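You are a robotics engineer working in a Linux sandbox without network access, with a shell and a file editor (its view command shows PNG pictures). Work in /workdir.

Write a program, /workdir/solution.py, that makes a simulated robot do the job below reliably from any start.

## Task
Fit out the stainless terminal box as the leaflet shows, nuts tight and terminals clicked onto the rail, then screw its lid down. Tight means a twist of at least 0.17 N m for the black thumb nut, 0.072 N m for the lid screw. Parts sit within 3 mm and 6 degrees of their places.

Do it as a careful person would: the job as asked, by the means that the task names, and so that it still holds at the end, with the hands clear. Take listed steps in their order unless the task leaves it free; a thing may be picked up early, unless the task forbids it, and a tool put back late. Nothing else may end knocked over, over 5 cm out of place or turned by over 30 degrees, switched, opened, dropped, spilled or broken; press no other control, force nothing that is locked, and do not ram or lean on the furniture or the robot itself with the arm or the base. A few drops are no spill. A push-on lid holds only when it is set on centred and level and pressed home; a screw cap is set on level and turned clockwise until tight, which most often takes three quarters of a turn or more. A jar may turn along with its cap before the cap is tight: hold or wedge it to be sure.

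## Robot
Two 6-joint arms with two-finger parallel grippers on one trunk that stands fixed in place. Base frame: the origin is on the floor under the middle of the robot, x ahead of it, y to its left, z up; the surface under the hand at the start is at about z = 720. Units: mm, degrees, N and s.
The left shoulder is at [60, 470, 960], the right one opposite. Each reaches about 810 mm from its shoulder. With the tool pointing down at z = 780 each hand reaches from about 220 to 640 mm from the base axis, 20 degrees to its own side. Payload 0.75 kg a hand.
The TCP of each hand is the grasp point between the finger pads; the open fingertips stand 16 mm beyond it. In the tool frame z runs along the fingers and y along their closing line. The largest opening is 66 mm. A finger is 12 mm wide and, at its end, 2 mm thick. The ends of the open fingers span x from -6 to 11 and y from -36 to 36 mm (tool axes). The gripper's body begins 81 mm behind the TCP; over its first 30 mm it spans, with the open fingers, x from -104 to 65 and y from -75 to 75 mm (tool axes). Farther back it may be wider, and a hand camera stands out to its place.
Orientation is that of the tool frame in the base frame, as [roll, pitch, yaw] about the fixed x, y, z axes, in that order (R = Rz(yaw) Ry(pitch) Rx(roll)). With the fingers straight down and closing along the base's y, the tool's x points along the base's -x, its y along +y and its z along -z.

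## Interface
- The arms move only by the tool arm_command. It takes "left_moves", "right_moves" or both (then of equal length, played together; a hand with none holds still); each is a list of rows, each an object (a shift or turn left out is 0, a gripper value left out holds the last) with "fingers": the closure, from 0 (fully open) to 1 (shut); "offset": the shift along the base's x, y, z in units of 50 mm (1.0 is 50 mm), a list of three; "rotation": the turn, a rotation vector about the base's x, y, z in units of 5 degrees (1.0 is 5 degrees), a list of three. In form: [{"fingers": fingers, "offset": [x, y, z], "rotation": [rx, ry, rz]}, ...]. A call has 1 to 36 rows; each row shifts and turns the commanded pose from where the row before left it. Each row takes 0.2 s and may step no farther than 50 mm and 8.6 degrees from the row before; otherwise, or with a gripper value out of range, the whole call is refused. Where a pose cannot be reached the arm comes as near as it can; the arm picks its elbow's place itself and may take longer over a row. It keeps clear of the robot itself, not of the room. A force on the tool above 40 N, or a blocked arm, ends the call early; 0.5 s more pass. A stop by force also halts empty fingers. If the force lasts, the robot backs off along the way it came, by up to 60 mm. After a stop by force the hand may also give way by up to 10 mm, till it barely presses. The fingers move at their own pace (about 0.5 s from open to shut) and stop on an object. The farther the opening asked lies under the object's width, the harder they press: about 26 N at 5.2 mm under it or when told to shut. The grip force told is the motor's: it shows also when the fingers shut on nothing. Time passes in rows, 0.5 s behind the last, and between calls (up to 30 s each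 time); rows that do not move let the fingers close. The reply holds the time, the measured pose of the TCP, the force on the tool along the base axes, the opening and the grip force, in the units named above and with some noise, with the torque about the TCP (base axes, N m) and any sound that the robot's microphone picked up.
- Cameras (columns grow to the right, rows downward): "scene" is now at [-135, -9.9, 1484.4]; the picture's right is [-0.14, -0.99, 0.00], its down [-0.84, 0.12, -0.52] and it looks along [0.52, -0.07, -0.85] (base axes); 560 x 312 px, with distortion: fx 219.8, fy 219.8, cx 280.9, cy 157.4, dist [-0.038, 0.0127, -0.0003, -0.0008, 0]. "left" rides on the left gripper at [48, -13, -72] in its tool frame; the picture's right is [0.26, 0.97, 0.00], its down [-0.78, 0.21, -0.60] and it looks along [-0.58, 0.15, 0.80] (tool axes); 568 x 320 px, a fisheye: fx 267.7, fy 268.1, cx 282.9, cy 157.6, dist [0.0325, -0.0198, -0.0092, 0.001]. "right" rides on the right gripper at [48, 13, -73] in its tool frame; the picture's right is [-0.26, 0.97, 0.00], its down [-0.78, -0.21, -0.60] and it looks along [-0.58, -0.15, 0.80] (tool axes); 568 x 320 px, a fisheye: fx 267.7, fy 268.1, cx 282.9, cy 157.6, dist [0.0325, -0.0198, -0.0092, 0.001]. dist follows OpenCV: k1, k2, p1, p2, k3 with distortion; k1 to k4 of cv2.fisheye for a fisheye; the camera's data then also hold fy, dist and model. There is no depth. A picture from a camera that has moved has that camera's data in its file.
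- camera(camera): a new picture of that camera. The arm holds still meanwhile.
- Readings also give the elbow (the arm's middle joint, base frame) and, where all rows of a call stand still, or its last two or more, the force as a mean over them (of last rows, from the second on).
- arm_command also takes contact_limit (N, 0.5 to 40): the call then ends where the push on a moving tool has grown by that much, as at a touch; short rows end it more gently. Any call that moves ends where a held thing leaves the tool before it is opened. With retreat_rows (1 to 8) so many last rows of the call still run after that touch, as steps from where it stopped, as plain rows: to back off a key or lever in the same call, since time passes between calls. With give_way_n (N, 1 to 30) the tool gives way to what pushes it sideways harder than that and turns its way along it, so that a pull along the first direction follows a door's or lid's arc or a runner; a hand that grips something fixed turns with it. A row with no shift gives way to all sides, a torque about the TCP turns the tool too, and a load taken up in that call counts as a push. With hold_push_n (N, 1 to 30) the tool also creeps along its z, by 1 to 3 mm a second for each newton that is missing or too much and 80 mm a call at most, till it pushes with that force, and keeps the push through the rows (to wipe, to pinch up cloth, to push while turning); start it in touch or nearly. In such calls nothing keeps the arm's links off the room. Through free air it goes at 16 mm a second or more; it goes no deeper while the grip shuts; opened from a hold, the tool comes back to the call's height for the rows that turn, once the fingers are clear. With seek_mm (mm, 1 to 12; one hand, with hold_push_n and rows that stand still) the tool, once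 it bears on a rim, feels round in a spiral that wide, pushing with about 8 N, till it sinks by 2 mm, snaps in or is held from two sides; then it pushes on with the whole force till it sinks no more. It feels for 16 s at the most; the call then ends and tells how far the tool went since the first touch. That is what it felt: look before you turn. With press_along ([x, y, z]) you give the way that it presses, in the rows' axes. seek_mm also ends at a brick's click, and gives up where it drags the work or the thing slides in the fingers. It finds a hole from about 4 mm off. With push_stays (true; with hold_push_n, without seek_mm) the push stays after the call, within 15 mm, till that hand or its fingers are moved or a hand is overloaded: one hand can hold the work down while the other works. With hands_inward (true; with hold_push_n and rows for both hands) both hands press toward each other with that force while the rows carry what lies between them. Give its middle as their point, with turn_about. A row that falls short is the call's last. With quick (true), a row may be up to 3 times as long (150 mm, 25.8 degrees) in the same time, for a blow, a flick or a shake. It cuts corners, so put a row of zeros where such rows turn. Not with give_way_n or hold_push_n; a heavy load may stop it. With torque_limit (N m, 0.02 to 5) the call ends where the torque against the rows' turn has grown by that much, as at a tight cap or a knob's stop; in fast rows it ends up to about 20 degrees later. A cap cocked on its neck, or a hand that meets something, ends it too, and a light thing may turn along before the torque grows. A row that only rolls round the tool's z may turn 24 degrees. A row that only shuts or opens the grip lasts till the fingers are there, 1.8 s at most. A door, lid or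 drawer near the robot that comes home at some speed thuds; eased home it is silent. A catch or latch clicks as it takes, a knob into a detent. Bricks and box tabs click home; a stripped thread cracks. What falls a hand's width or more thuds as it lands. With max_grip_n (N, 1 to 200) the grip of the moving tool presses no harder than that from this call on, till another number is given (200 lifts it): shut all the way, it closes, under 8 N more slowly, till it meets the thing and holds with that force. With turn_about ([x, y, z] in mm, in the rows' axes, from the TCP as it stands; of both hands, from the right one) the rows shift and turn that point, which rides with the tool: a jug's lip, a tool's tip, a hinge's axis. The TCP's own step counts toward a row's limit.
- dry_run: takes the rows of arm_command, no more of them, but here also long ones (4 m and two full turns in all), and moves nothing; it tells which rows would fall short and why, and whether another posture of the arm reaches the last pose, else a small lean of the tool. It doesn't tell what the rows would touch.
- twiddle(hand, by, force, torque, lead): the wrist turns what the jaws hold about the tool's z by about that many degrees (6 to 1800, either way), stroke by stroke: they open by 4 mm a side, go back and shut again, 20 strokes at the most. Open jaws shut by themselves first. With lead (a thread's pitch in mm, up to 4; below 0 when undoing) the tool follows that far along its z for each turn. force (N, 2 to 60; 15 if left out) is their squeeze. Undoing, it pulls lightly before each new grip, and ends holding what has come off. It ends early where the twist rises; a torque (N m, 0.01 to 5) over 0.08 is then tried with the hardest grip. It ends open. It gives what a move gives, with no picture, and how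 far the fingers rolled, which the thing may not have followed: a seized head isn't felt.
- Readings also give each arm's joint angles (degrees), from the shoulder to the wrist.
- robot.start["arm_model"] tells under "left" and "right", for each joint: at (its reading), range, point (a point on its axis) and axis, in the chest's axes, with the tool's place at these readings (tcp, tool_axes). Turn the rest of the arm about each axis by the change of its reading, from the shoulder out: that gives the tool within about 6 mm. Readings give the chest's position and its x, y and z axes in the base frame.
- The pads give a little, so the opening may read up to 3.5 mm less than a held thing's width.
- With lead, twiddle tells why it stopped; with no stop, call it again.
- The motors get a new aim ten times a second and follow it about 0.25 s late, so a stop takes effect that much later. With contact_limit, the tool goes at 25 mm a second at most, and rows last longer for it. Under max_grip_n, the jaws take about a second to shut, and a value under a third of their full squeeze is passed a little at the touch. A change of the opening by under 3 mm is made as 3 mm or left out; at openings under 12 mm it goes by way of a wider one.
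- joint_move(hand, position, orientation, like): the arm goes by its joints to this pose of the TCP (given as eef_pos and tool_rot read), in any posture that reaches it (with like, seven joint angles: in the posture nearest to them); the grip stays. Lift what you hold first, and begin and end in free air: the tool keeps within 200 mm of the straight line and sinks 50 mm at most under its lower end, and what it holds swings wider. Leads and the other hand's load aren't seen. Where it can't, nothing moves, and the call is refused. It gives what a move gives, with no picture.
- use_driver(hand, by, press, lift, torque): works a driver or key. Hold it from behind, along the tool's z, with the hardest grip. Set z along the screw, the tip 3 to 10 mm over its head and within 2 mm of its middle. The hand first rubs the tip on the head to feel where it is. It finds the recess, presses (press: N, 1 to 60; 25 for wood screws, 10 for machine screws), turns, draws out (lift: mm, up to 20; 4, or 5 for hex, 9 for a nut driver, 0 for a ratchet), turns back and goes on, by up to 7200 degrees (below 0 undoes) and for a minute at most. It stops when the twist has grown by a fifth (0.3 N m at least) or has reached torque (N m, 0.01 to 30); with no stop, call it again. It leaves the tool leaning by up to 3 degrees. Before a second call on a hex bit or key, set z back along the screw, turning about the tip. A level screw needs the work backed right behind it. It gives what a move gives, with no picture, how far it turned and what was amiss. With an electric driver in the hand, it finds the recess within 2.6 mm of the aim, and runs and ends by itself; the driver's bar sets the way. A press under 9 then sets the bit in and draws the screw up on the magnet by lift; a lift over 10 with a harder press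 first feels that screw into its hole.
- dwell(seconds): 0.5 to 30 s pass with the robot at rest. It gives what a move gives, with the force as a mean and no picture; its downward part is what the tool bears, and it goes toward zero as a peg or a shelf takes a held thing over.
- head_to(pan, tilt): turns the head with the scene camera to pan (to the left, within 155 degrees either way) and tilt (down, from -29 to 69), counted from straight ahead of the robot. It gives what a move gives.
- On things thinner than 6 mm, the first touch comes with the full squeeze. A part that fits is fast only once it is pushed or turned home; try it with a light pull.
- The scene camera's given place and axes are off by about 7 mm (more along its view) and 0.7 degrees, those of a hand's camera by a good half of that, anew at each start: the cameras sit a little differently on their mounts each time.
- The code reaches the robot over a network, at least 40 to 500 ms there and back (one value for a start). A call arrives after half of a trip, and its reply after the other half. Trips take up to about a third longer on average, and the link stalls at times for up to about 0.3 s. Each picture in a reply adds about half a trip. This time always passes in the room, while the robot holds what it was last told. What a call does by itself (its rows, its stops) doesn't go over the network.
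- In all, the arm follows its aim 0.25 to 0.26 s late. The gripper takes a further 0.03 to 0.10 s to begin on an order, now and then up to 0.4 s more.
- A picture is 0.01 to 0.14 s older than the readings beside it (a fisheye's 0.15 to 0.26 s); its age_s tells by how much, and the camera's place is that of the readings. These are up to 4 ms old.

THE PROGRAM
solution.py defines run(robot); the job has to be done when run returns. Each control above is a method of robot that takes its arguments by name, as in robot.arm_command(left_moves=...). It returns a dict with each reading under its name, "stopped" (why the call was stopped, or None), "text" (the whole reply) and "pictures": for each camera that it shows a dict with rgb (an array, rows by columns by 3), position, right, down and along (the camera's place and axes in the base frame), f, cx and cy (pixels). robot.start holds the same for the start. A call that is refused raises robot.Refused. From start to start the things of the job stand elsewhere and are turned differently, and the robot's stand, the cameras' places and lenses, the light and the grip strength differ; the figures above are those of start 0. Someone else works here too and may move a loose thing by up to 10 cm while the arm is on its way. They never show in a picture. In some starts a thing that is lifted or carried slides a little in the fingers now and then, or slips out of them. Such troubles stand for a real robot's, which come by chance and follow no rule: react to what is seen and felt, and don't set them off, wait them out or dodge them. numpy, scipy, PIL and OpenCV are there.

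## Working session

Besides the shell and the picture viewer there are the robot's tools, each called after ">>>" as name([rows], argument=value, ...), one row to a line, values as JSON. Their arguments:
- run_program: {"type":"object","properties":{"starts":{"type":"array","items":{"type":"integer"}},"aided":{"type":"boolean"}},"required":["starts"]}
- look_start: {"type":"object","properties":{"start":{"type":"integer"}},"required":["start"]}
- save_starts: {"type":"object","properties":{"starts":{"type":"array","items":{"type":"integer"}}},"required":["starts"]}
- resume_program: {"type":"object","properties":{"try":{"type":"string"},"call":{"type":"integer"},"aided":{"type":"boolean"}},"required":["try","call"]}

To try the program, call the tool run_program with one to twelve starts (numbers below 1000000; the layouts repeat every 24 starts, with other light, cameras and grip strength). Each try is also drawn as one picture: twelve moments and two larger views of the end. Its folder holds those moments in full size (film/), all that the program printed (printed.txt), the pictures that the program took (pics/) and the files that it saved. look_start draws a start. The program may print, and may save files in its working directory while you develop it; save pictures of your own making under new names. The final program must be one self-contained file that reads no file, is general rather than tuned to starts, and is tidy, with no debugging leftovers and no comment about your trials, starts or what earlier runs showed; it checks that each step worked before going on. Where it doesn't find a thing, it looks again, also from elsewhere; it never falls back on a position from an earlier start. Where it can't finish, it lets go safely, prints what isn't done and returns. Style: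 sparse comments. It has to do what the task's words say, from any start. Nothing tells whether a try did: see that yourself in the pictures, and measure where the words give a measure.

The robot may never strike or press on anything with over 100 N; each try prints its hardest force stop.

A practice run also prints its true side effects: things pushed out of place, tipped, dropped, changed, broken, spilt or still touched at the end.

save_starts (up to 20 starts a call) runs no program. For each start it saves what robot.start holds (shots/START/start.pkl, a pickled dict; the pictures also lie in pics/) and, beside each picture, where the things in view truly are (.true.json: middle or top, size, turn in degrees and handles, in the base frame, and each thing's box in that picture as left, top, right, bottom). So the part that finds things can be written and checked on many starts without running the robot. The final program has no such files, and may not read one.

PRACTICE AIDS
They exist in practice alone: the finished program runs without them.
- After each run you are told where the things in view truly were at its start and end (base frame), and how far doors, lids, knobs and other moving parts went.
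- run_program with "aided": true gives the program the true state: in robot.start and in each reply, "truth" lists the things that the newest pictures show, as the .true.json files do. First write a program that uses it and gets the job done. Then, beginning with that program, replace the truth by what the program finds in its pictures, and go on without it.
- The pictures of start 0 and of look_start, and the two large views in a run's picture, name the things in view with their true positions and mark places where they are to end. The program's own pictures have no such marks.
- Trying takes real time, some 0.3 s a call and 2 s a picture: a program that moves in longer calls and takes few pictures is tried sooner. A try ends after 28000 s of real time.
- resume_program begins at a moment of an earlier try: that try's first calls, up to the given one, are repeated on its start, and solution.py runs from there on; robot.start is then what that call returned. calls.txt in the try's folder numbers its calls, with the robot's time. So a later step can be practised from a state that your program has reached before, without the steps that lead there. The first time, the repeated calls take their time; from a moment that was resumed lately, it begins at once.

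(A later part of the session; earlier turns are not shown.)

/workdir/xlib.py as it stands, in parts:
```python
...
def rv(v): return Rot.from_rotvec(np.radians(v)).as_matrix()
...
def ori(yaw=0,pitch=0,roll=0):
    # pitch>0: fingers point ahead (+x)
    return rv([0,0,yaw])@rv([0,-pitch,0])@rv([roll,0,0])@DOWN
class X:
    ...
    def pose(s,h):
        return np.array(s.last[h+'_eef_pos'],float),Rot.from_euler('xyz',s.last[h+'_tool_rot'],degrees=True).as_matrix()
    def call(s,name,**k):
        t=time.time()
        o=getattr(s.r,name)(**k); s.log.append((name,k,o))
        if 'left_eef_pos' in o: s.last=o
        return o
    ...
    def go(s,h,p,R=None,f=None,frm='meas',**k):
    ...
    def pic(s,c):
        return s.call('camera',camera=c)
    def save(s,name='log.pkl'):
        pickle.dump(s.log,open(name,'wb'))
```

View /workdir/v/a.png

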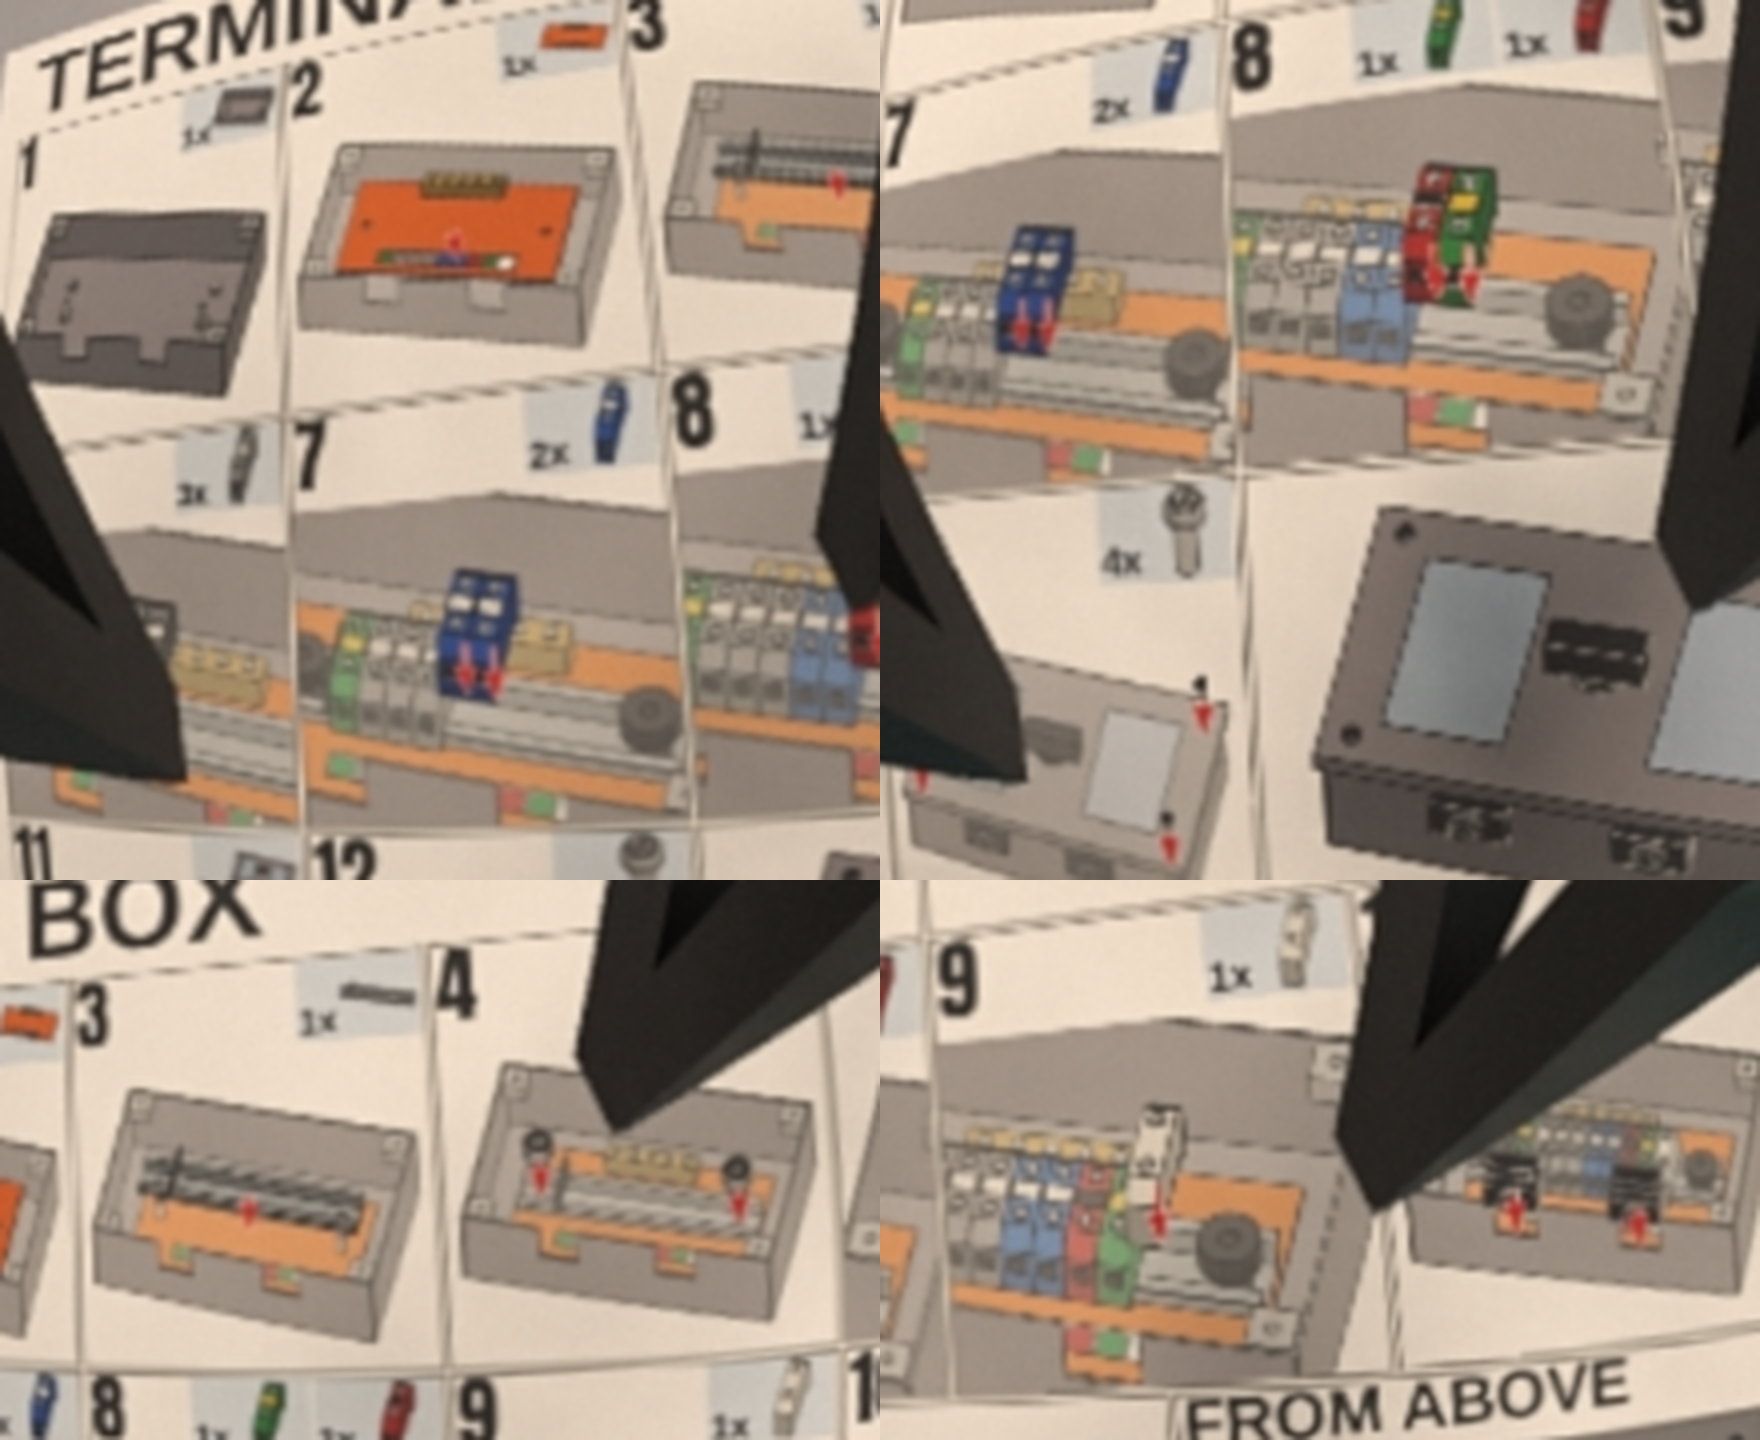

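View /workdir/v/b.png

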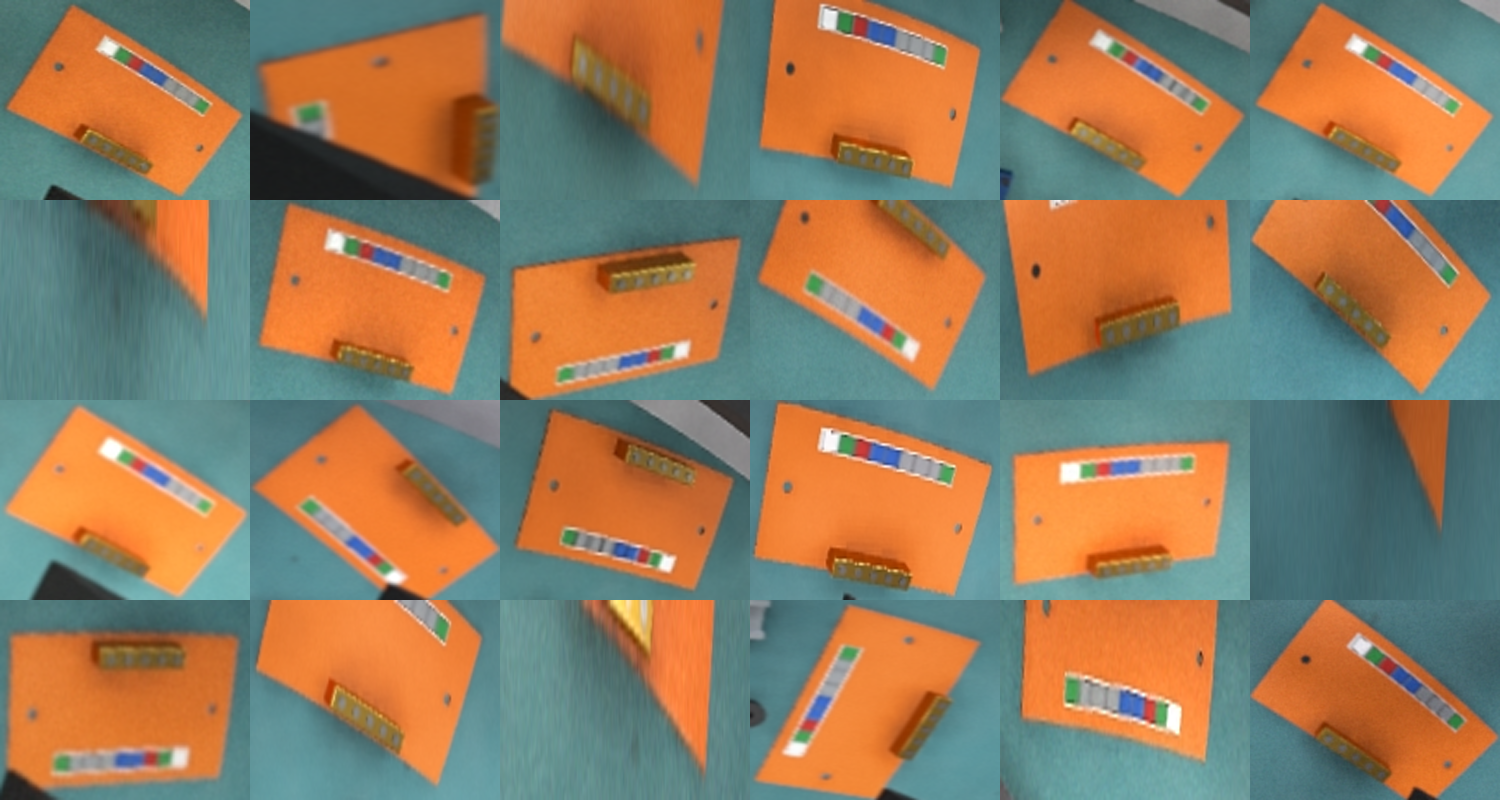

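```bash
cd /workdir
cat >> xlib.py <<'E'
def Rz(a): c,s=np.cos(a),np.sin(a); return np.array([[c,-s,0],[s,c,0],[0,0,1.]])
def Ry(a): c,s=np.cos(a),np.sin(a); return np.array([[c,0,s],[0,1.,0],[-s,0,c]])
def Rx(a): c,s=np.cos(a),np.sin(a); return np.array([[1.,0,0],[0,c,-s],[0,s,c]])
SH={'left':np.array([60,470,960.]),'right':np.array([60,-470,960.])}
SG={'left':np.array([-1,1,1,-1,1,-1.]),'right':np.ones(6)}
LO=np.radians([-175,-104,2,-175,-105,-175]);HI=np.radians([175,70,178,175,126,175])
def getq(o,h): return np.radians(np.array(o[h+'_joint angles'])[[0,1,3,4,5,6]])*SG[h]
def fk(h,q):
    R=Rz(q[0])@Ry(q[1]); p=SH[h]+R@[59.55,0,300]
    R=R@Ry(q[2]); p=p+R@[0,0,300]
    R=R@Rz(q[3])@Ry(q[4])@Rz(q[5])
    return p+R@[0,0,199.8],R
def ik(h,p,R,flip=False):
    w=np.array(p)-R[:,2]*199.8-SH[h]
    q0=np.arctan2(w[1],w[0]); r=np.hypot(w[0],w[1]); d=np.hypot(r,w[2]); a=np.hypot(59.55,300); b=300; o=np.arctan2(59.55,300)
    c=(d*d-a*a-b*b)/(2*a*b)
    if abs(c)>1: return None
    e=np.arccos(c); q1=np.arctan2(r,w[2])-np.arctan2(b*np.sin(e),a+b*np.cos(e))-o; q2=e+o
    M=(Rz(q0)@Ry(q1+q2)).T@R
    sg=-1 if flip else 1
    q4=sg*np.arccos(np.clip(M[2,2],-1,1)); q3=np.arctan2(sg*M[1,2],sg*M[0,2]); q5=np.arctan2(sg*M[2,1],-sg*M[2,0])
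    return np.array([q0,q1,q2,q3,q4,q5])
def ok(h,p,R,m=3):
    q=ik(h,p,R); m=np.radians(m)
    return q is not None and (q>LO+m).all() and (q<HI-m).all() and q[2]>np.radians(25)
CAMP={'left':np.array([48,-12.6,-72.7]),'right':np.array([48.3,12.6,-73.3])}
def look_pose(h,T,R,dist,ang=25):
    # TCP pose that puts T at distance dist, ang degrees from the tool axis as seen by the camera
    d=np.array([-np.sin(np.radians(ang)),-CAMP[h][1]/120,np.cos(np.radians(ang))]); d/=np.linalg.norm(d)
    return np.array(T)-R@(CAMP[h]+d*dist)
E
cat > solution.py <<'E'
import sys; sys.path.insert(0,'/workdir')
from xlib import *
def run(robot):
    x=X(robot)
    t0=time.time()
    def view(h,name,T,dist,angs):
        for yaw,pitch,roll in angs:
            R=ori(yaw,pitch,roll); p=look_pose(h,T,R,dist)
            if not ok(h,p,R): print('skip',name,yaw,pitch); continue
            p0,R0=x.pose(h)
            if np.linalg.norm(p0-p)>60:
                zz=max(p0[2],p[2],870)
                x.go(h,[p0[0],p0[1],zz]); x.go(h,[p[0],p[1],zz],R)
            x.go(h,p,R); x.call('arm_command',**{h+'_moves':[{}]})
            x.pic(h); print('PIC',name,len(x.log)-1,time.time()-t0)
    x.go('left',[300,300,1000],ori(0))
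    x.go('right',[300,-222,1000],ori(0))
    A=[(0,-20,0),(0,20,0),(80,20,0),(-70,15,0),(150,10,0)]
    view('right','blue',[380,-258,726],135,A)
    view('right','screw',[497,-348,723],135,A[:3])
    view('right','nut',[469,-269,734],140,A[:3])
    view('right','entry',[597,-160,737],190,[(0,-15,0),(80,15,0),(130,10,0)])
    view('right','rail',[292,-21,730],170,[(30,-20,0),(-30,20,0),(60,20,0),(150,10,0)])
    view('right','box',[490,-60,740],230,[(0,-20,0),(0,25,0),(70,15,0),(150,10,0),(-50,10,0)])
    x.go('right',[300,-300,1000],ori(0))
    view('left','box',[490,-20,740],230,[(0,-20,0),(0,25,0),(-70,15,0),(-150,10,0),(50,10,0)])
    view('left','lid',[546,254,730],220,[(0,-20,0),(0,25,0),(-70,25,0),(70,10,0)])
    view('left','plate',[332,290,730],190,[(0,-20,0),(0,15,0),(-70,25,0),(-150,10,0)])
    x.go('left',[300,300,1000],ori(0))
    for f in (0.25,0.5,0.75,1):
        x.call('arm_command',left_moves=[{'fingers':f}],right_moves=[{'fingers':f}]); print(f,x.last['left_gripper_width'],x.last['right_gripper_width'],x.last['right_eef_pos'])
        x.pic('left');x.pic('right')
    x.save()
E
```

```text
(no output)
```

>>> run_program(starts=[0], aided=true)

```text
start 0: the program ran to its end; ended at 141 s after 131 calls; force stops 0; side effects: none; picture: runs/005_start0/film.png
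truly, at the start (base frame, mm): mounting plate middle [332.0, 290.0, 730.0], turned -96.0 degrees; terminal rail middle [292.0, -21.0, 737.0], turned -120.0 degrees; cable entry middle [613.0, 12.0, 737.0], turned 84.0 degrees; cable entry middle [597.0, -160.0, 737.0], turned -101.0 degrees; stainless lid middle [546.0, 254.0, 738.0], turned -92.0 degrees; black thumb nut middle [231.0, -281.0, 734.0], turned 161.0 degrees; black thumb nut middle [469.0, -269.0, 734.0], turned -42.0 degrees; green terminal middle [439.0, -349.0, 726.0], turned 27.0 degrees; grey terminal middle [281.0, -165.0, 726.0], turned 86.0 degrees; grey terminal middle [299.0, -256.0, 726.0], turned -145.0 degrees; grey terminal middle [212.0, -548.0, 726.0], turned -169.0 degrees; blue terminal middle [380.0, -258.0, 726.0], turned 166.0 degrees; blue terminal middle [325.0, -349.0, 726.0], turned -151.0 degrees; fuse terminal middle [488.0, -517.0, 726.0], turned -72.0 degrees; green terminal middle [343.0, -435.0, 726.0], turned 135.0 degrees; end stop middle [283.0, -523.0, 726.0], turned 142.0 degrees
truly, at the end (base frame, mm): mounting plate middle [332.0, 290.0, 730.0], turned -96.0 degrees; terminal rail middle [292.0, -21.0, 737.0], turned -120.0 degrees; cable entry middle [613.0, 12.0, 737.0], turned 84.0 degrees; cable entry middle [597.0, -160.0, 737.0], turned -101.0 degrees; stainless lid middle [546.0, 254.0, 738.0], turned -92.0 degrees; black thumb nut middle [231.0, -281.0, 734.0], turned 161.0 degrees; black thumb nut middle [469.0, -269.0, 734.0], turned -42.0 degrees; green terminal middle [439.0, -349.0, 726.0], turned 27.0 degrees; grey terminal middle [281.0, -165.0, 726.0], turned 86.0 degrees; grey terminal middle [299.0, -256.0, 726.0], turned -145.0 degrees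; grey terminal middle [212.0, -548.0, 726.0], turned -169.0 degrees; blue terminal middle [380.0, -258.0, 726.0], turned 166.0 degrees; blue terminal middle [325.0, -349.0, 726.0], turned -151.0 degrees; fuse terminal middle [488.0, -517.0, 726.0], turned -72.0 degrees; green terminal middle [343.0, -435.0, 726.0], turned 135.0 degrees; end stop middle [283.0, -523.0, 726.0], turned 142.0 degrees
3.63 825.04] err [-0.62 -0.03  9.16] [-0.54 -0.9  -0.06] F [0.4, -1.6, 1.9] None [] t 98.9
PIC lid 88 167.91048622131348
left go [452.  243.5 870. ] err [ -4.5   3.1 -13.5] [0.91 1.3  0.13] F [0.1, -0.4, -3.5] None [] t 100.5
left go [504.31 338.2  870.  ] err [ 2.39 -1.2   8.5 ] [-1.81  1.92  0.74] F [-5.8, -0.3, 0.6] None [] t 102.9
left go [504.31 338.2  825.04] err [5.49 3.6  4.66] [-0.   -0.58  0.25] F [0.1, 0.0, 2.3] None [] t 103.9
PIC lid 93 176.6559932231903
left go [509.8 341.4 870. ] err [ -6.2  -0.1 -14.2] [ 0.12  1.69 -0.31] F [-1.1, -0.2, -3.4] None [] t 105.7
left go [533.31 188.81 870.  ] err [6.09 0.79 9.  ] [ 2.72  2.64 -1.04] F [-8.2, 6.6, 0.1] None [] t 109.9
left go [533.31 188.81 845.97] err [ -0.41   0.99 -11.37] [0.5  1.08 0.31] F [9.1, -6.0, -1.5] None [] t 110.6
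PIC lid 98 187.78468918800354
left go [532.7 189.7 870. ] err [-1.4  0.7 -3.8] [0.23 0.34 0.47] F [0.6, 0.2, -2.6] None [] t 112.2
left go [335.77 282.76 870.  ] err [ 1.93 -8.06 17.7 ] [-1.87  1.49  1.01] F [3.7, -2.7, -1.7] None [] t 114.8
left go [335.77 282.76 833.51] err [1.03 2.04 7.39] [-0.75 -0.6   0.17] F [0.8, -0.7, 2.4] None [] t 115.8
PIC plate 103 195.8859326839447
left go [336.8 284.7 870. ] err [ -5.    2.7 -10.2] [ 0.57  1.4  -0.31] F [0.3, -0.4, -2.4] None [] t 117.4
left go [275.72 282.76 870.  ] err [ 5.18 -1.66  6.7 ] [ 0.1  -0.5  -0.07] F [3.0, -2.4, -1.0] None [] t 119.0
left go [275.72 282.76 816.95] err [0.78 0.04 5.25] [-0.48 -0.9   0.27] F [1.3, 1.4, 2.0] None [] t 120.0
PIC plate 108 202.78615641593933
left go [276.3 282.4 870. ] err [-4.6  4.7 -8.6] [0.96 0.9  0.27] F [-0.3, 1.0, -2.6] None [] t 121.8
left go [301.07 353.8  870.  ] err [-1.57 -6.4   3.6 ] [-1.12  1.61 -1.  ] F [-4.3, 0.1, 0.4] None [] t 124.4
left go [301.07 353.8  805.86] err [ 5.53 -0.8   5.74] [-0.19 -0.65 -0.14] F [1.3, -0.2, 2.2] None [] t 125.3
PIC plate 113 212.20032024383545
left go [306.8 353.  870. ] err [-7.   1.3 -8.3] [ 0.25  1.06 -0.23] F [-1.3, -0.4, -3.4] None [] t 127.2
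left go [370.37 320.52 870.  ] err [2.63 2.78 3.2 ] [-1.13  0.96  0.69] F [-4.0, 0.9, -0.5] None [] t 130.0
left go [370.37 320.52 821.53] err [ 4.23 -1.02  3.97] [-0.14 -0.54 -0.13] F [1.3, 0.0, 1.4] None [] t 131.0
PIC plate 118 223.19168972969055
left go [ 300.  300. 1000.] err [-0.8  1.5 -8.5] [ 1.31  1.69 -0.82] F [-0.3, 0.6, -4.3] None [] t 136.2
0.25 50.1 50.1 [299.1, -299.4, 999.4]
0.5 33.0 33.0 [298.6, -298.9, 999.4]
0.75 17.1 17.1 [299.1, -299.7, 999.4]
1 0.0 0.0 [298.6, -299.1, 999.5]
```

```bash
cd /workdir; grep -E "PIC|skip|^[01]" runs/005_start0/printed.txt | tr '\n' ';'
```

```text
PIC blue 7 11.847421407699585;PIC blue 10 17.75477695465088;PIC blue 13 24.260699033737183;PIC blue 16 33.742839336395264;PIC blue 19 40.660115242004395;PIC screw 24 48.75677514076233;PIC screw 27 54.712748765945435;PIC screw 30 62.38330125808716;PIC nut 35 72.77780890464783;PIC nut 38 78.68900489807129;PIC nut 41 86.21934652328491;skip entry 0 -15;PIC entry 46 94.88927030563354;skip entry 130 10;PIC rail 51 102.67256021499634;PIC rail 54 107.3804976940155;PIC rail 59 115.34662055969238;PIC rail 62 120.92847323417664;skip box 0 -20;PIC box 67 129.7876272201538;PIC box 72 137.84958624839783;skip box 150 10;skip box -50 10;skip box 0 -20;PIC box 78 150.69863080978394;PIC box 83 159.06512713432312;skip box -150 10;skip box 50 10;skip lid 0 -20;PIC lid 88 167.91048622131348;PIC lid 93 176.6559932231903;PIC lid 98 187.78468918800354;PIC plate 103 195.8859326839447;PIC plate 108 202.78615641593933;PIC plate 113 212.20032024383545;PIC plate 118 223.19168972969055;0.25 50.1 50.1 [299.1, -299.4, 999.4];0.5 33.0 33.0 [298.6, -298.9, 999.4];0.75 17.1 17.1 [299.1, -299.7, 999.4];1 0.0 0.0 [298.6, -299.1, 999.5];
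```

```bash
cd /workdir; cat > mont.py <<'E'
import sys,pickle,cv2,numpy as np
def pics(log): return [(i,c,p) for i,(n,k,o) in enumerate(log) for c,p in o.get('pictures',{}).items()]
def mont(ims,cols,fn='v/a.png'):
    ims=list(ims)
    while len(ims)%cols: ims.append(np.zeros_like(ims[0]))
    cv2.imwrite(fn,np.vstack([np.hstack(ims[i:i+cols]) for i in range(0,len(ims),cols)]))
def bgr(p,flip=True):
    a=p['rgb'][...,::-1]
    return np.ascontiguousarray(a[::-1,::-1] if flip else a)
def lab(im,t):
    cv2.putText(im,str(t),(3,16),0,.55,(0,255,255),1,cv2.LINE_AA); return im
E
python3 -c "
from mont import *
L=pickle.load(open('runs/005_start0/log.pkl','rb'))
g=lambda i: bgr(list(L[i][2]['pictures'].values())[0])
mont([lab(cv2.resize(g(i)[90:290,190:390],None,fx=2.1,fy=2.1,interpolation=cv2.INTER_CUBIC),i) for i in (7,10,13,16,19,24,27,30,35,38,41,46)],4)
mont([lab(cv2.resize(g(i),None,fx=1.5,fy=1.5,interpolation=cv2.INTER_CUBIC),i) for i in (51,54,59,67,72,78)],2,'v/b.png')
"
```

```text
(no output)
```

View /workdir/v/a.png

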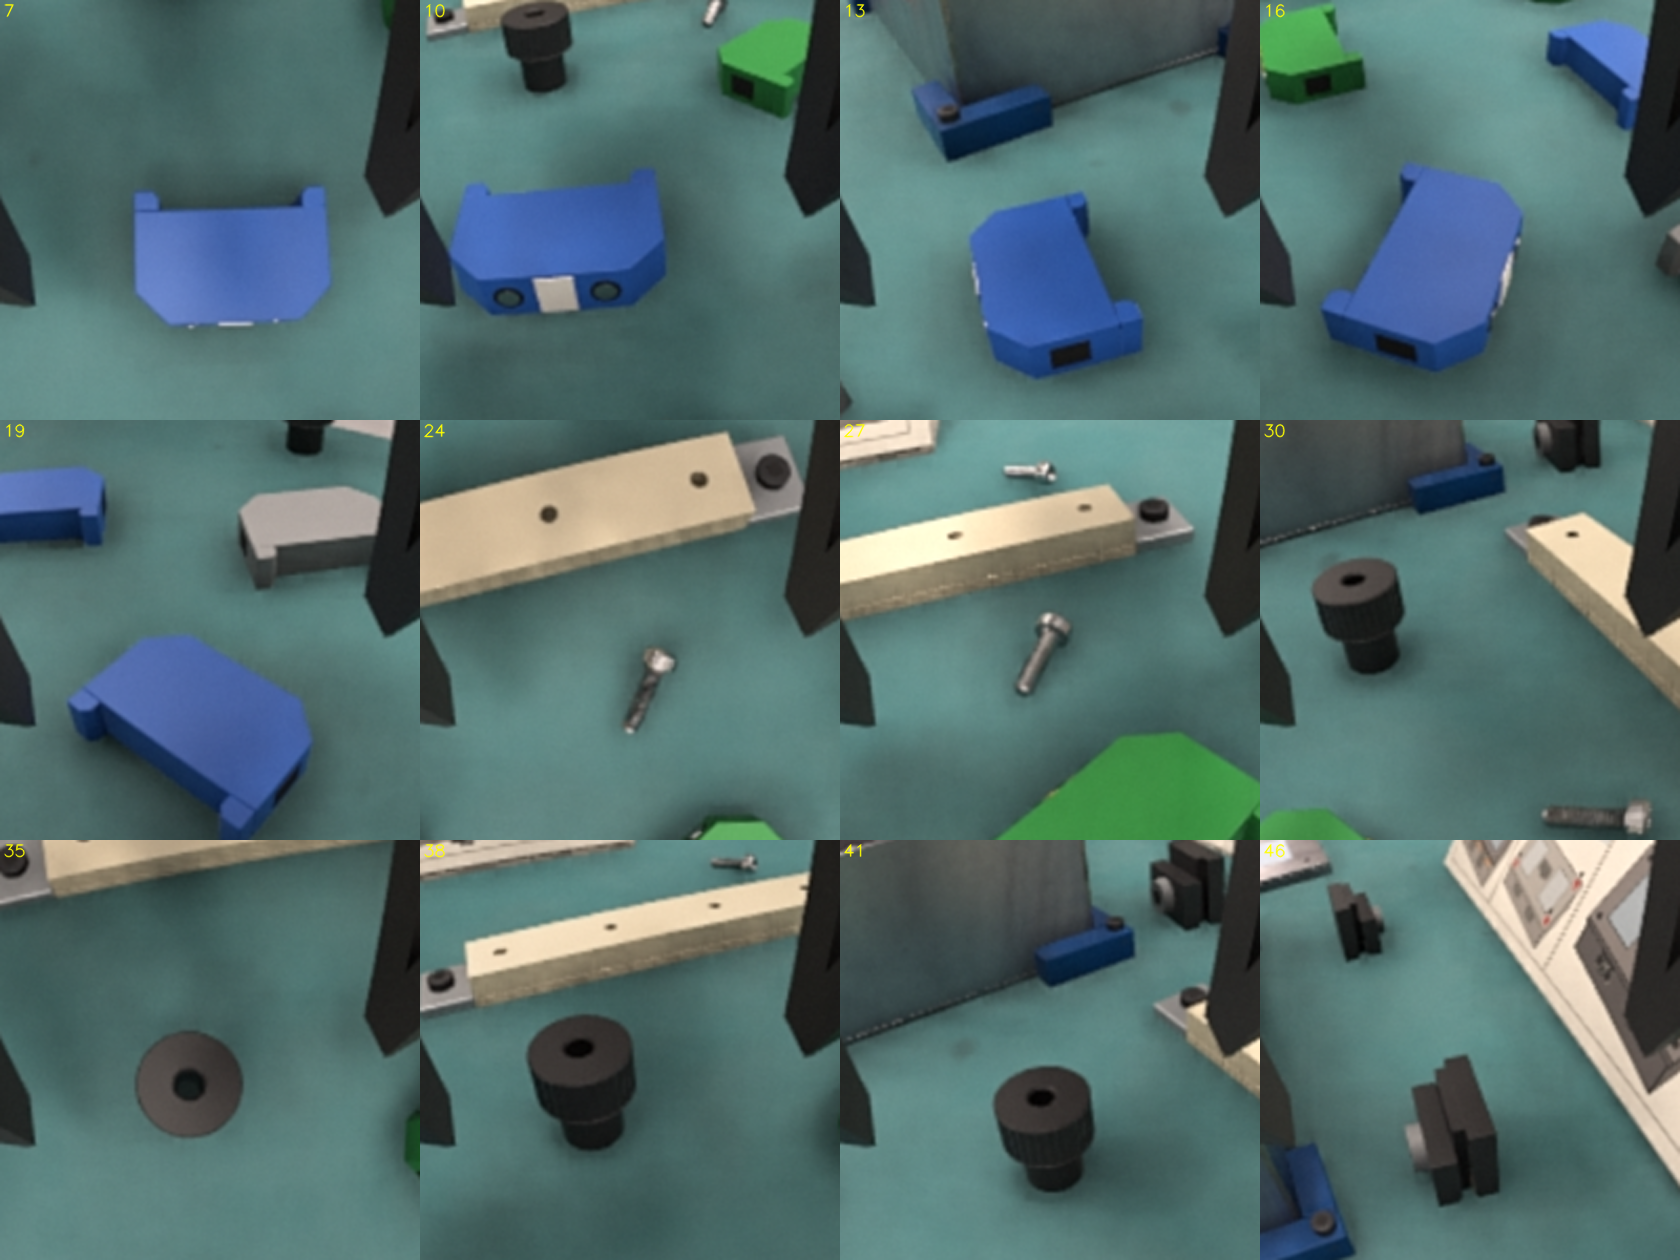

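View /workdir/v/b.png

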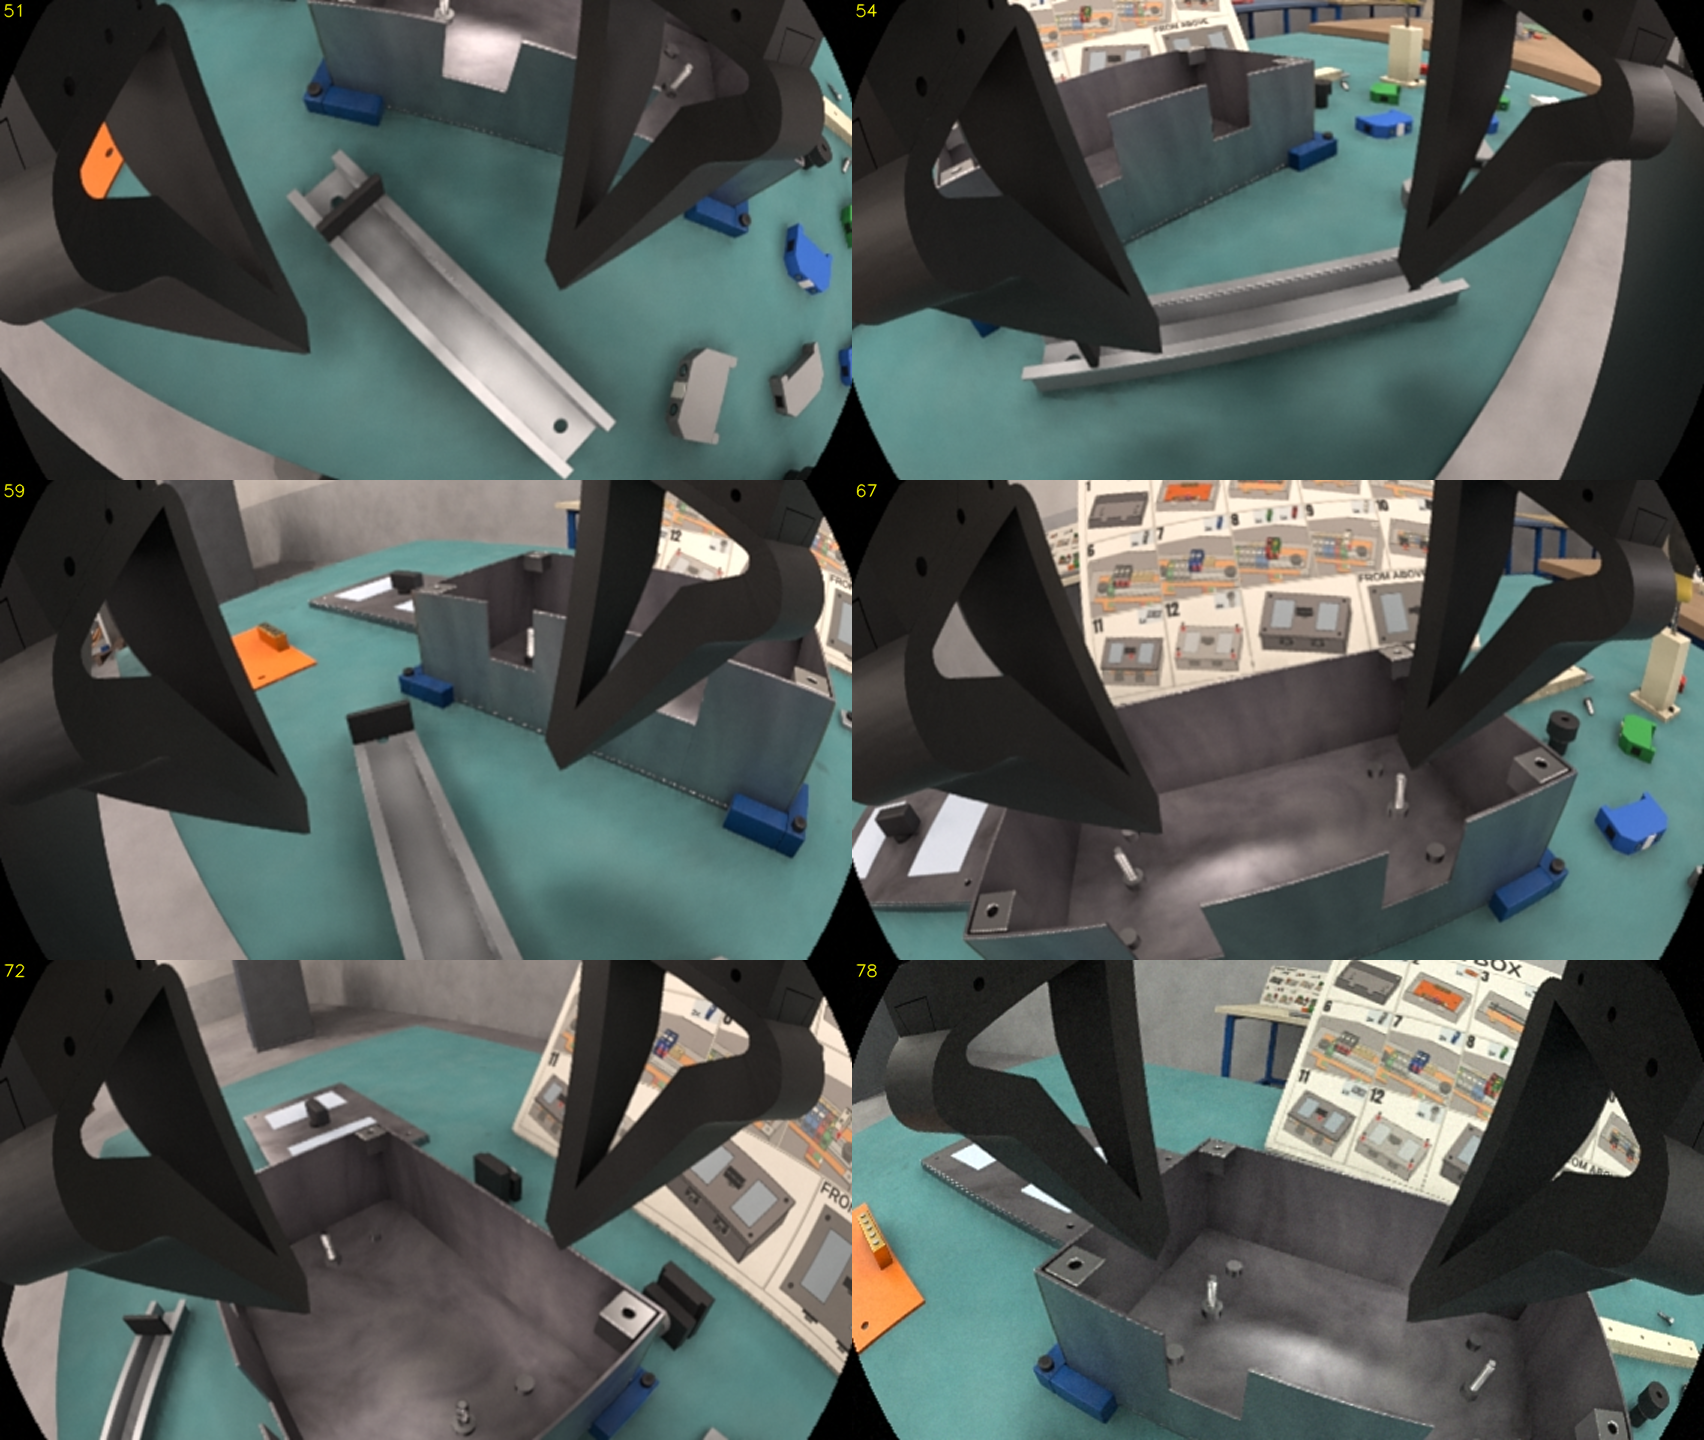

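```bash
cd /workdir; python3 -c "
from mont import *
L=pickle.load(open('runs/005_start0/log.pkl','rb'))
g=lambda i: bgr(list(L[i][2]['pictures'].values())[0])
print([(i,c) for i,c,p in pics(L)][-10:])
mont([lab(g(i),i) for i in (83,88,93,98,103,108,113,118,122,125,128,131)],3,'v/b.png')
"
```

```text
[(113, 'left'), (118, 'left'), (121, 'left'), (122, 'right'), (124, 'left'), (125, 'right'), (127, 'left'), (128, 'right'), (130, 'left'), (131, 'right')]
```

View /workdir/v/b.png

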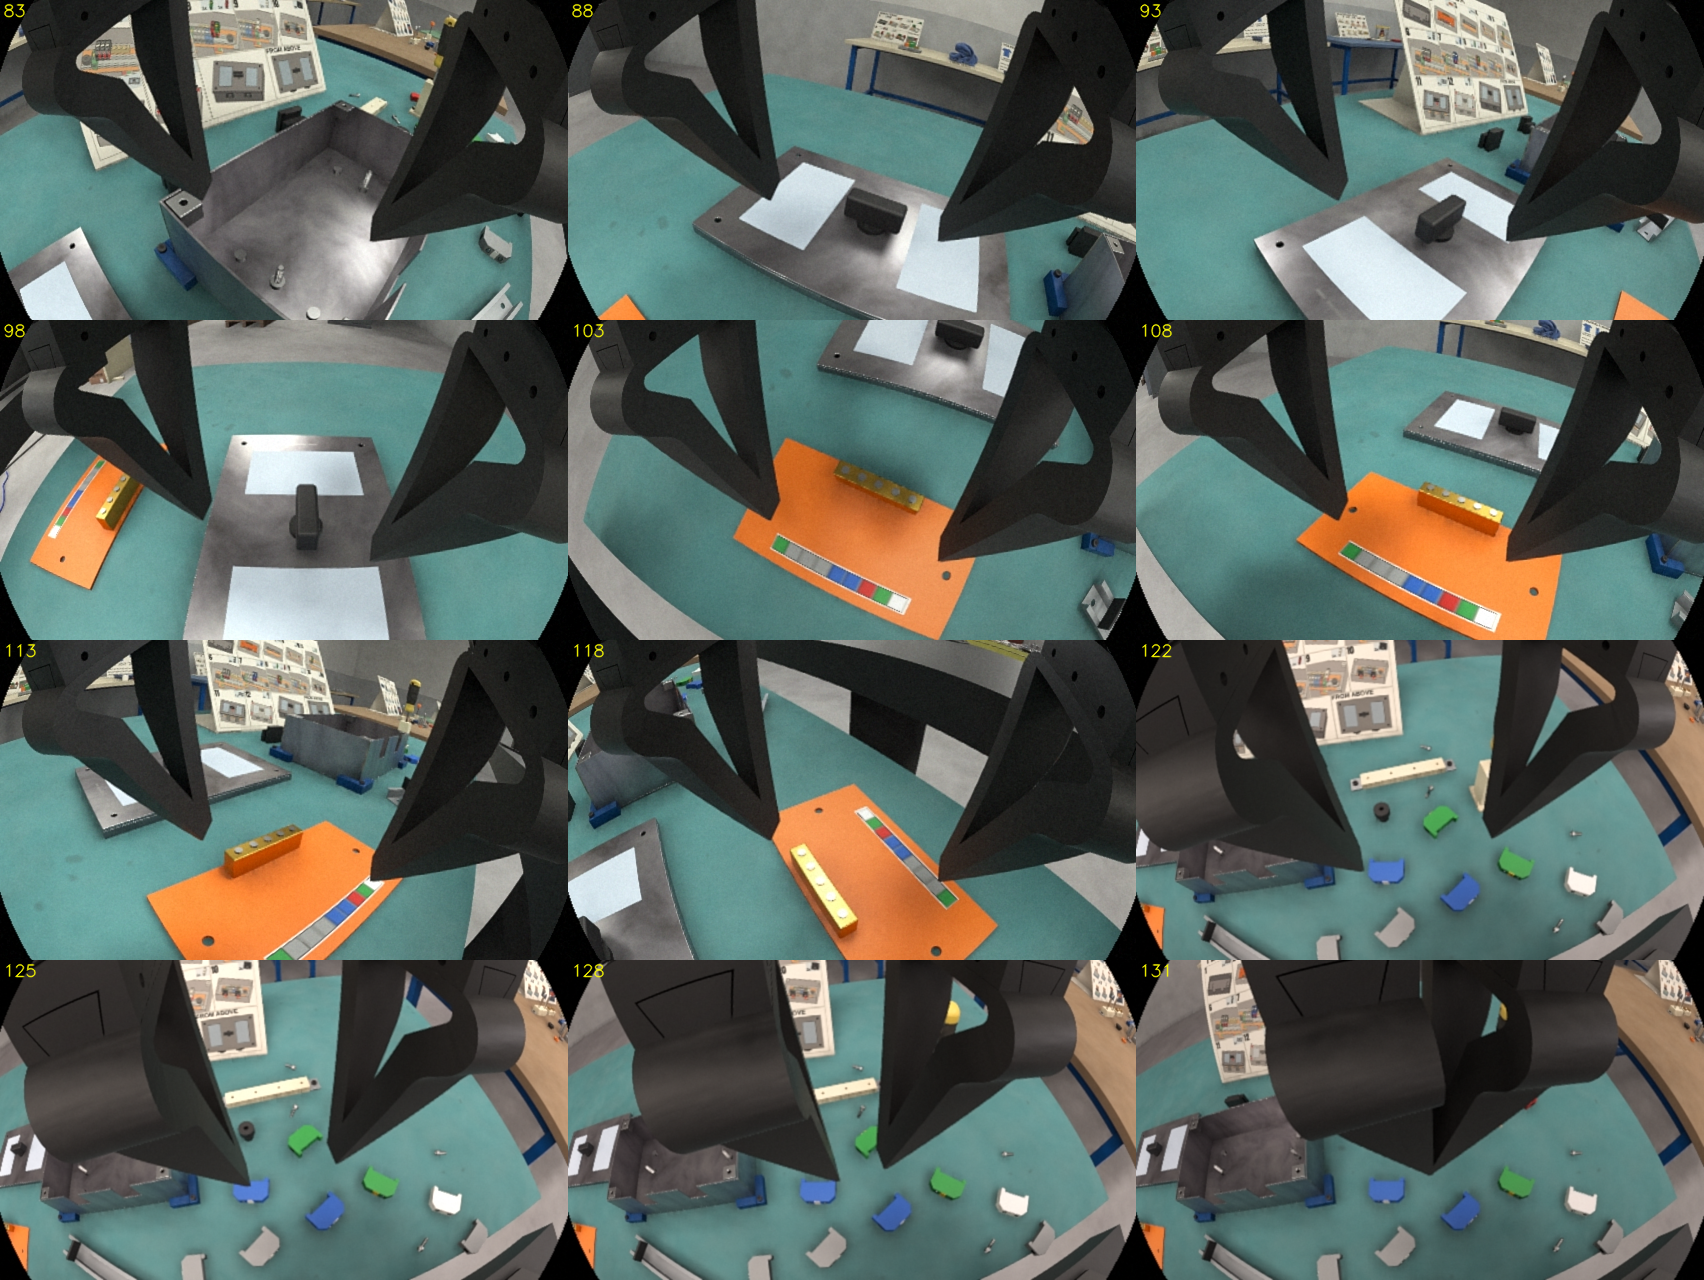

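```bash
cd /workdir
cat > cal1.py <<'E'
from xlib import *
from mont import *
from scipy.optimize import least_squares
L=pickle.load(open('runs/005_start0/log.pkl','rb'))
print(L[7][2]['truth'] if not isinstance(L[7][2]['truth'],list) else L[7][2]['truth'][:3])
def proj(P,p):
    r=np.hypot(P[:,0],P[:,1]); t=np.arctan2(r,P[:,2]); k=p['dist']; d=t*(1+k[0]*t**2+k[1]*t**4+k[2]*t**6+k[3]*t**8)/r
    return np.c_[p['f']*d*P[:,0]+p['cx'],p['fy']*d*P[:,1]+p['cy']]
for i,c,p in pics(L):
    if c=='scene' or i==0 or i>122: continue
    T=[t for t in L[i][2]['truth'] if 'box' in t and t['size'][1]<50 and t['box'][0]>1 and t['box'][1]>1 and t['box'][2]<566 and t['box'][3]<318]
    if len(T)<4: print(i,len(T)); continue
    W=np.array([t['centre'] for t in T]); U=np.array([[(t['box'][0]+t['box'][2])/2,(t['box'][1]+t['box'][3])/2] for t in T])
    Rc=np.array([p['right'],p['down'],p['along']]).T
    tp=np.array(L[i-1][2][c+'_eef_pos'])
    def f(x):
        D=rv(x[:3]); return np.r_[(proj((W-(tp+D@(p['position']-tp)+x[3:]))@(D@Rc),p)-U).ravel(),x[3:]*.03]
    s=least_squares(f,np.zeros(6),loss='cauchy',f_scale=3); s=least_squares(f,s.x,loss='cauchy',f_scale=1)
    print(i,c,len(T),s.x,np.median(abs(s.fun)).round(2),np.degrees(getq(L[i-1][2],c)).round())
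E
python3 cal1.py
```

```text
[{'name': 'mounting plate', 'centre': [332.0, 290.0, 730.0], 'size': [188.0, 100.0, 21.0], 'yaw': -96.0, 'tilt': 0, 'foot_top_z': [720.0, 741.0]}, {'name': 'terminal rail', 'centre': [292.0, -21.0, 737.0], 'size': [184.0, 35.0, 34.0], 'yaw': -120.0, 'tilt': 0, 'foot_top_z': [720.0, 754.0]}, {'name': 'cable entry', 'centre': [613.0, 12.0, 737.0], 'size': [38.0, 27.0, 34.0], 'yaw': 84.0, 'tilt': 0, 'foot_top_z': [720.0, 754.0]}]
7 0
10 0
13 0
16 0
19 0
24 0
27 0
30 0
35 0
38 0
41 0
46 0
51 0
54 0
59 0
62 0
67 0
72 0
78 0
83 0
88 0
93 0
98 0
103 0
108 0
113 0
118 0
121 0
122 0
```

```bash
cd /workdir; cat > cal2.py <<'E'
from xlib import *
import json
from scipy.optimize import least_squares
def proj(P,p):
    r=np.hypot(P[:,0],P[:,1]); t=np.arctan2(r,P[:,2]); k=p['dist']; d=t*(1+k[0]*t**2+k[1]*t**4+k[2]*t**6+k[3]*t**8)/r
    return np.c_[p['f']*d*P[:,0]+p['cx'],p['fy']*d*P[:,1]+p['cy']]
for i in range(24):
  d=pickle.load(open(f'shots/{i}/start.pkl','rb'))
  for c in ('right',):
    p=d['pictures'][c]
    T=[t for t in json.load(open(f'shots/{i}/pics/000_{c}.true.json'))['things'] if 'box' in t and t['size'][1]<50 and t['box'][0]>1 and t['box'][1]>1 and t['box'][2]<566 and t['box'][3]<318]
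    if len(T)<5: continue
    W=np.array([t['centre'] for t in T]); U=np.array([[(t['box'][0]+t['box'][2])/2,(t['box'][1]+t['box'][3])/2] for t in T])
    Rc=np.array([p['right'],p['down'],p['along']]).T
    tp=np.array(d[c+'_eef_pos'])
    def f(x):
        D=rv(x[:3]); return np.r_[(proj((W-(tp+D@(p['position']-tp)+x[3:]))@(D@Rc),p)-U).ravel(),x[3:]*.03]
    s=least_squares(f,np.zeros(6),loss='cauchy',f_scale=3); s=least_squares(f,s.x,loss='cauchy',f_scale=1)
    q=getq(d,c); Z=Rz(q[0]).T
    print(i,c,len(T),Z@s.x[:3],Z@s.x[3:],np.median(abs(s.fun)).round(2),np.degrees(q).round())
E
python3 cal2.py
```

```text
0 right 9 [9.85 1.13 1.42] [  5.82 -23.87  13.04] 0.37 [40.  6. 89.  0. 87. 40.]
1 right 5 [-0.48  2.66 -2.72] [10.67 -7.06 -0.47] 0.31 [10.  0. 92.  0. 89.  9.]
2 right 8 [-2.5   0.86 -3.95] [ 3.4   3.69 -7.43] 0.22 [41. 10. 88.  0. 84. 41.]
3 right 9 [-5.01  1.54  1.91] [ 7.24 -4.86 -4.2 ] 0.72 [53. 22. 66.  0. 94. 53.]
4 right 6 [0.83 0.56 1.01] [ 5.29 -4.06 10.2 ] 0.31 [32. 12. 89.  0. 80. 32.]
5 right 11 [ 2.86 -0.78  2.15] [-1.86  4.98 -3.17] 0.46 [54. 26. 65.  0. 91. 54.]
6 right 8 [-4.93  0.44 -0.35] [ 7.18 -1.72 -2.58] 0.26 [52. 15. 82.  0. 84. 51.]
7 right 11 [2.1  0.64 2.06] [ 1.6   1.89 -3.36] 0.56 [60. 14. 73.  0. 95. 60.]
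9 right 8 [ 1.06  4.74 -0.69] [-3.39 -6.51  1.39] 0.68 [40.  4. 83.  0. 94. 40.]
10 right 10 [-0.35  2.39 -2.1 ] [ 10.44  -3.1  -12.46] 0.35 [53. 19. 73.  0. 89. 52.]
11 right 10 [-1.23  1.05  0.75] [-2.36  0.6  -5.97] 0.38 [ 56.  38.  42.   0. 102.  56.]
12 right 10 [ 1.49  1.49 -1.79] [2.43 1.69 0.76] 0.33 [50.  6. 81.  0. 94. 50.]
13 right 12 [ 6.64  2.01 -1.57] [  8.52 -21.52   8.1 ] 0.6 [39. -0. 87. -0. 94. 39.]
14 right 9 [-1.8  -2.   -0.33] [ 2.52  9.9  -3.85] 0.29 [52. 19. 78.  0. 84. 52.]
15 right 8 [ 0.82 -2.47  2.95] [-1.73  5.6  -5.2 ] 0.51 [26.  7. 85.  0. 89. 26.]
16 right 7 [-5.44  0.28  6.96] [13.53  2.41 -7.31] 0.46 [54. 27. 68.  0. 86. 54.]
17 right 10 [ 0.59 -0.37  0.24] [-13.17   4.38  -0.19] 0.37 [51. 13. 83.  0. 86. 51.]
18 right 11 [-2.92 -0.68  2.42] [-2.18  1.41 -4.92] 0.34 [50.  7. 83.  0. 91. 50.]
19 right 12 [ 4.25  0.3  -0.07] [-0.82  7.49 -6.05] 0.46 [40.  6. 81. -0. 94. 40.]
20 right 9 [-2.19  0.53  1.57] [ 7.35  4.42 -8.24] 0.4 [51. 13. 82.  0. 87. 51.]
21 right 13 [-2.62 -2.44  0.33] [-0.31  6.57  1.34] 0.46 [51. 10. 82.  0. 90. 50.]
22 right 8 [-3.62 -0.04  1.58] [  7.05  13.55 -13.61] 0.5 [52. 18. 68.  0. 95. 52.]
23 right 11 [ 0.61 -0.71 -0.54] [ 0.48  4.91 -0.69] 0.37 [42. 12. 82.  0. 88. 41.]
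```

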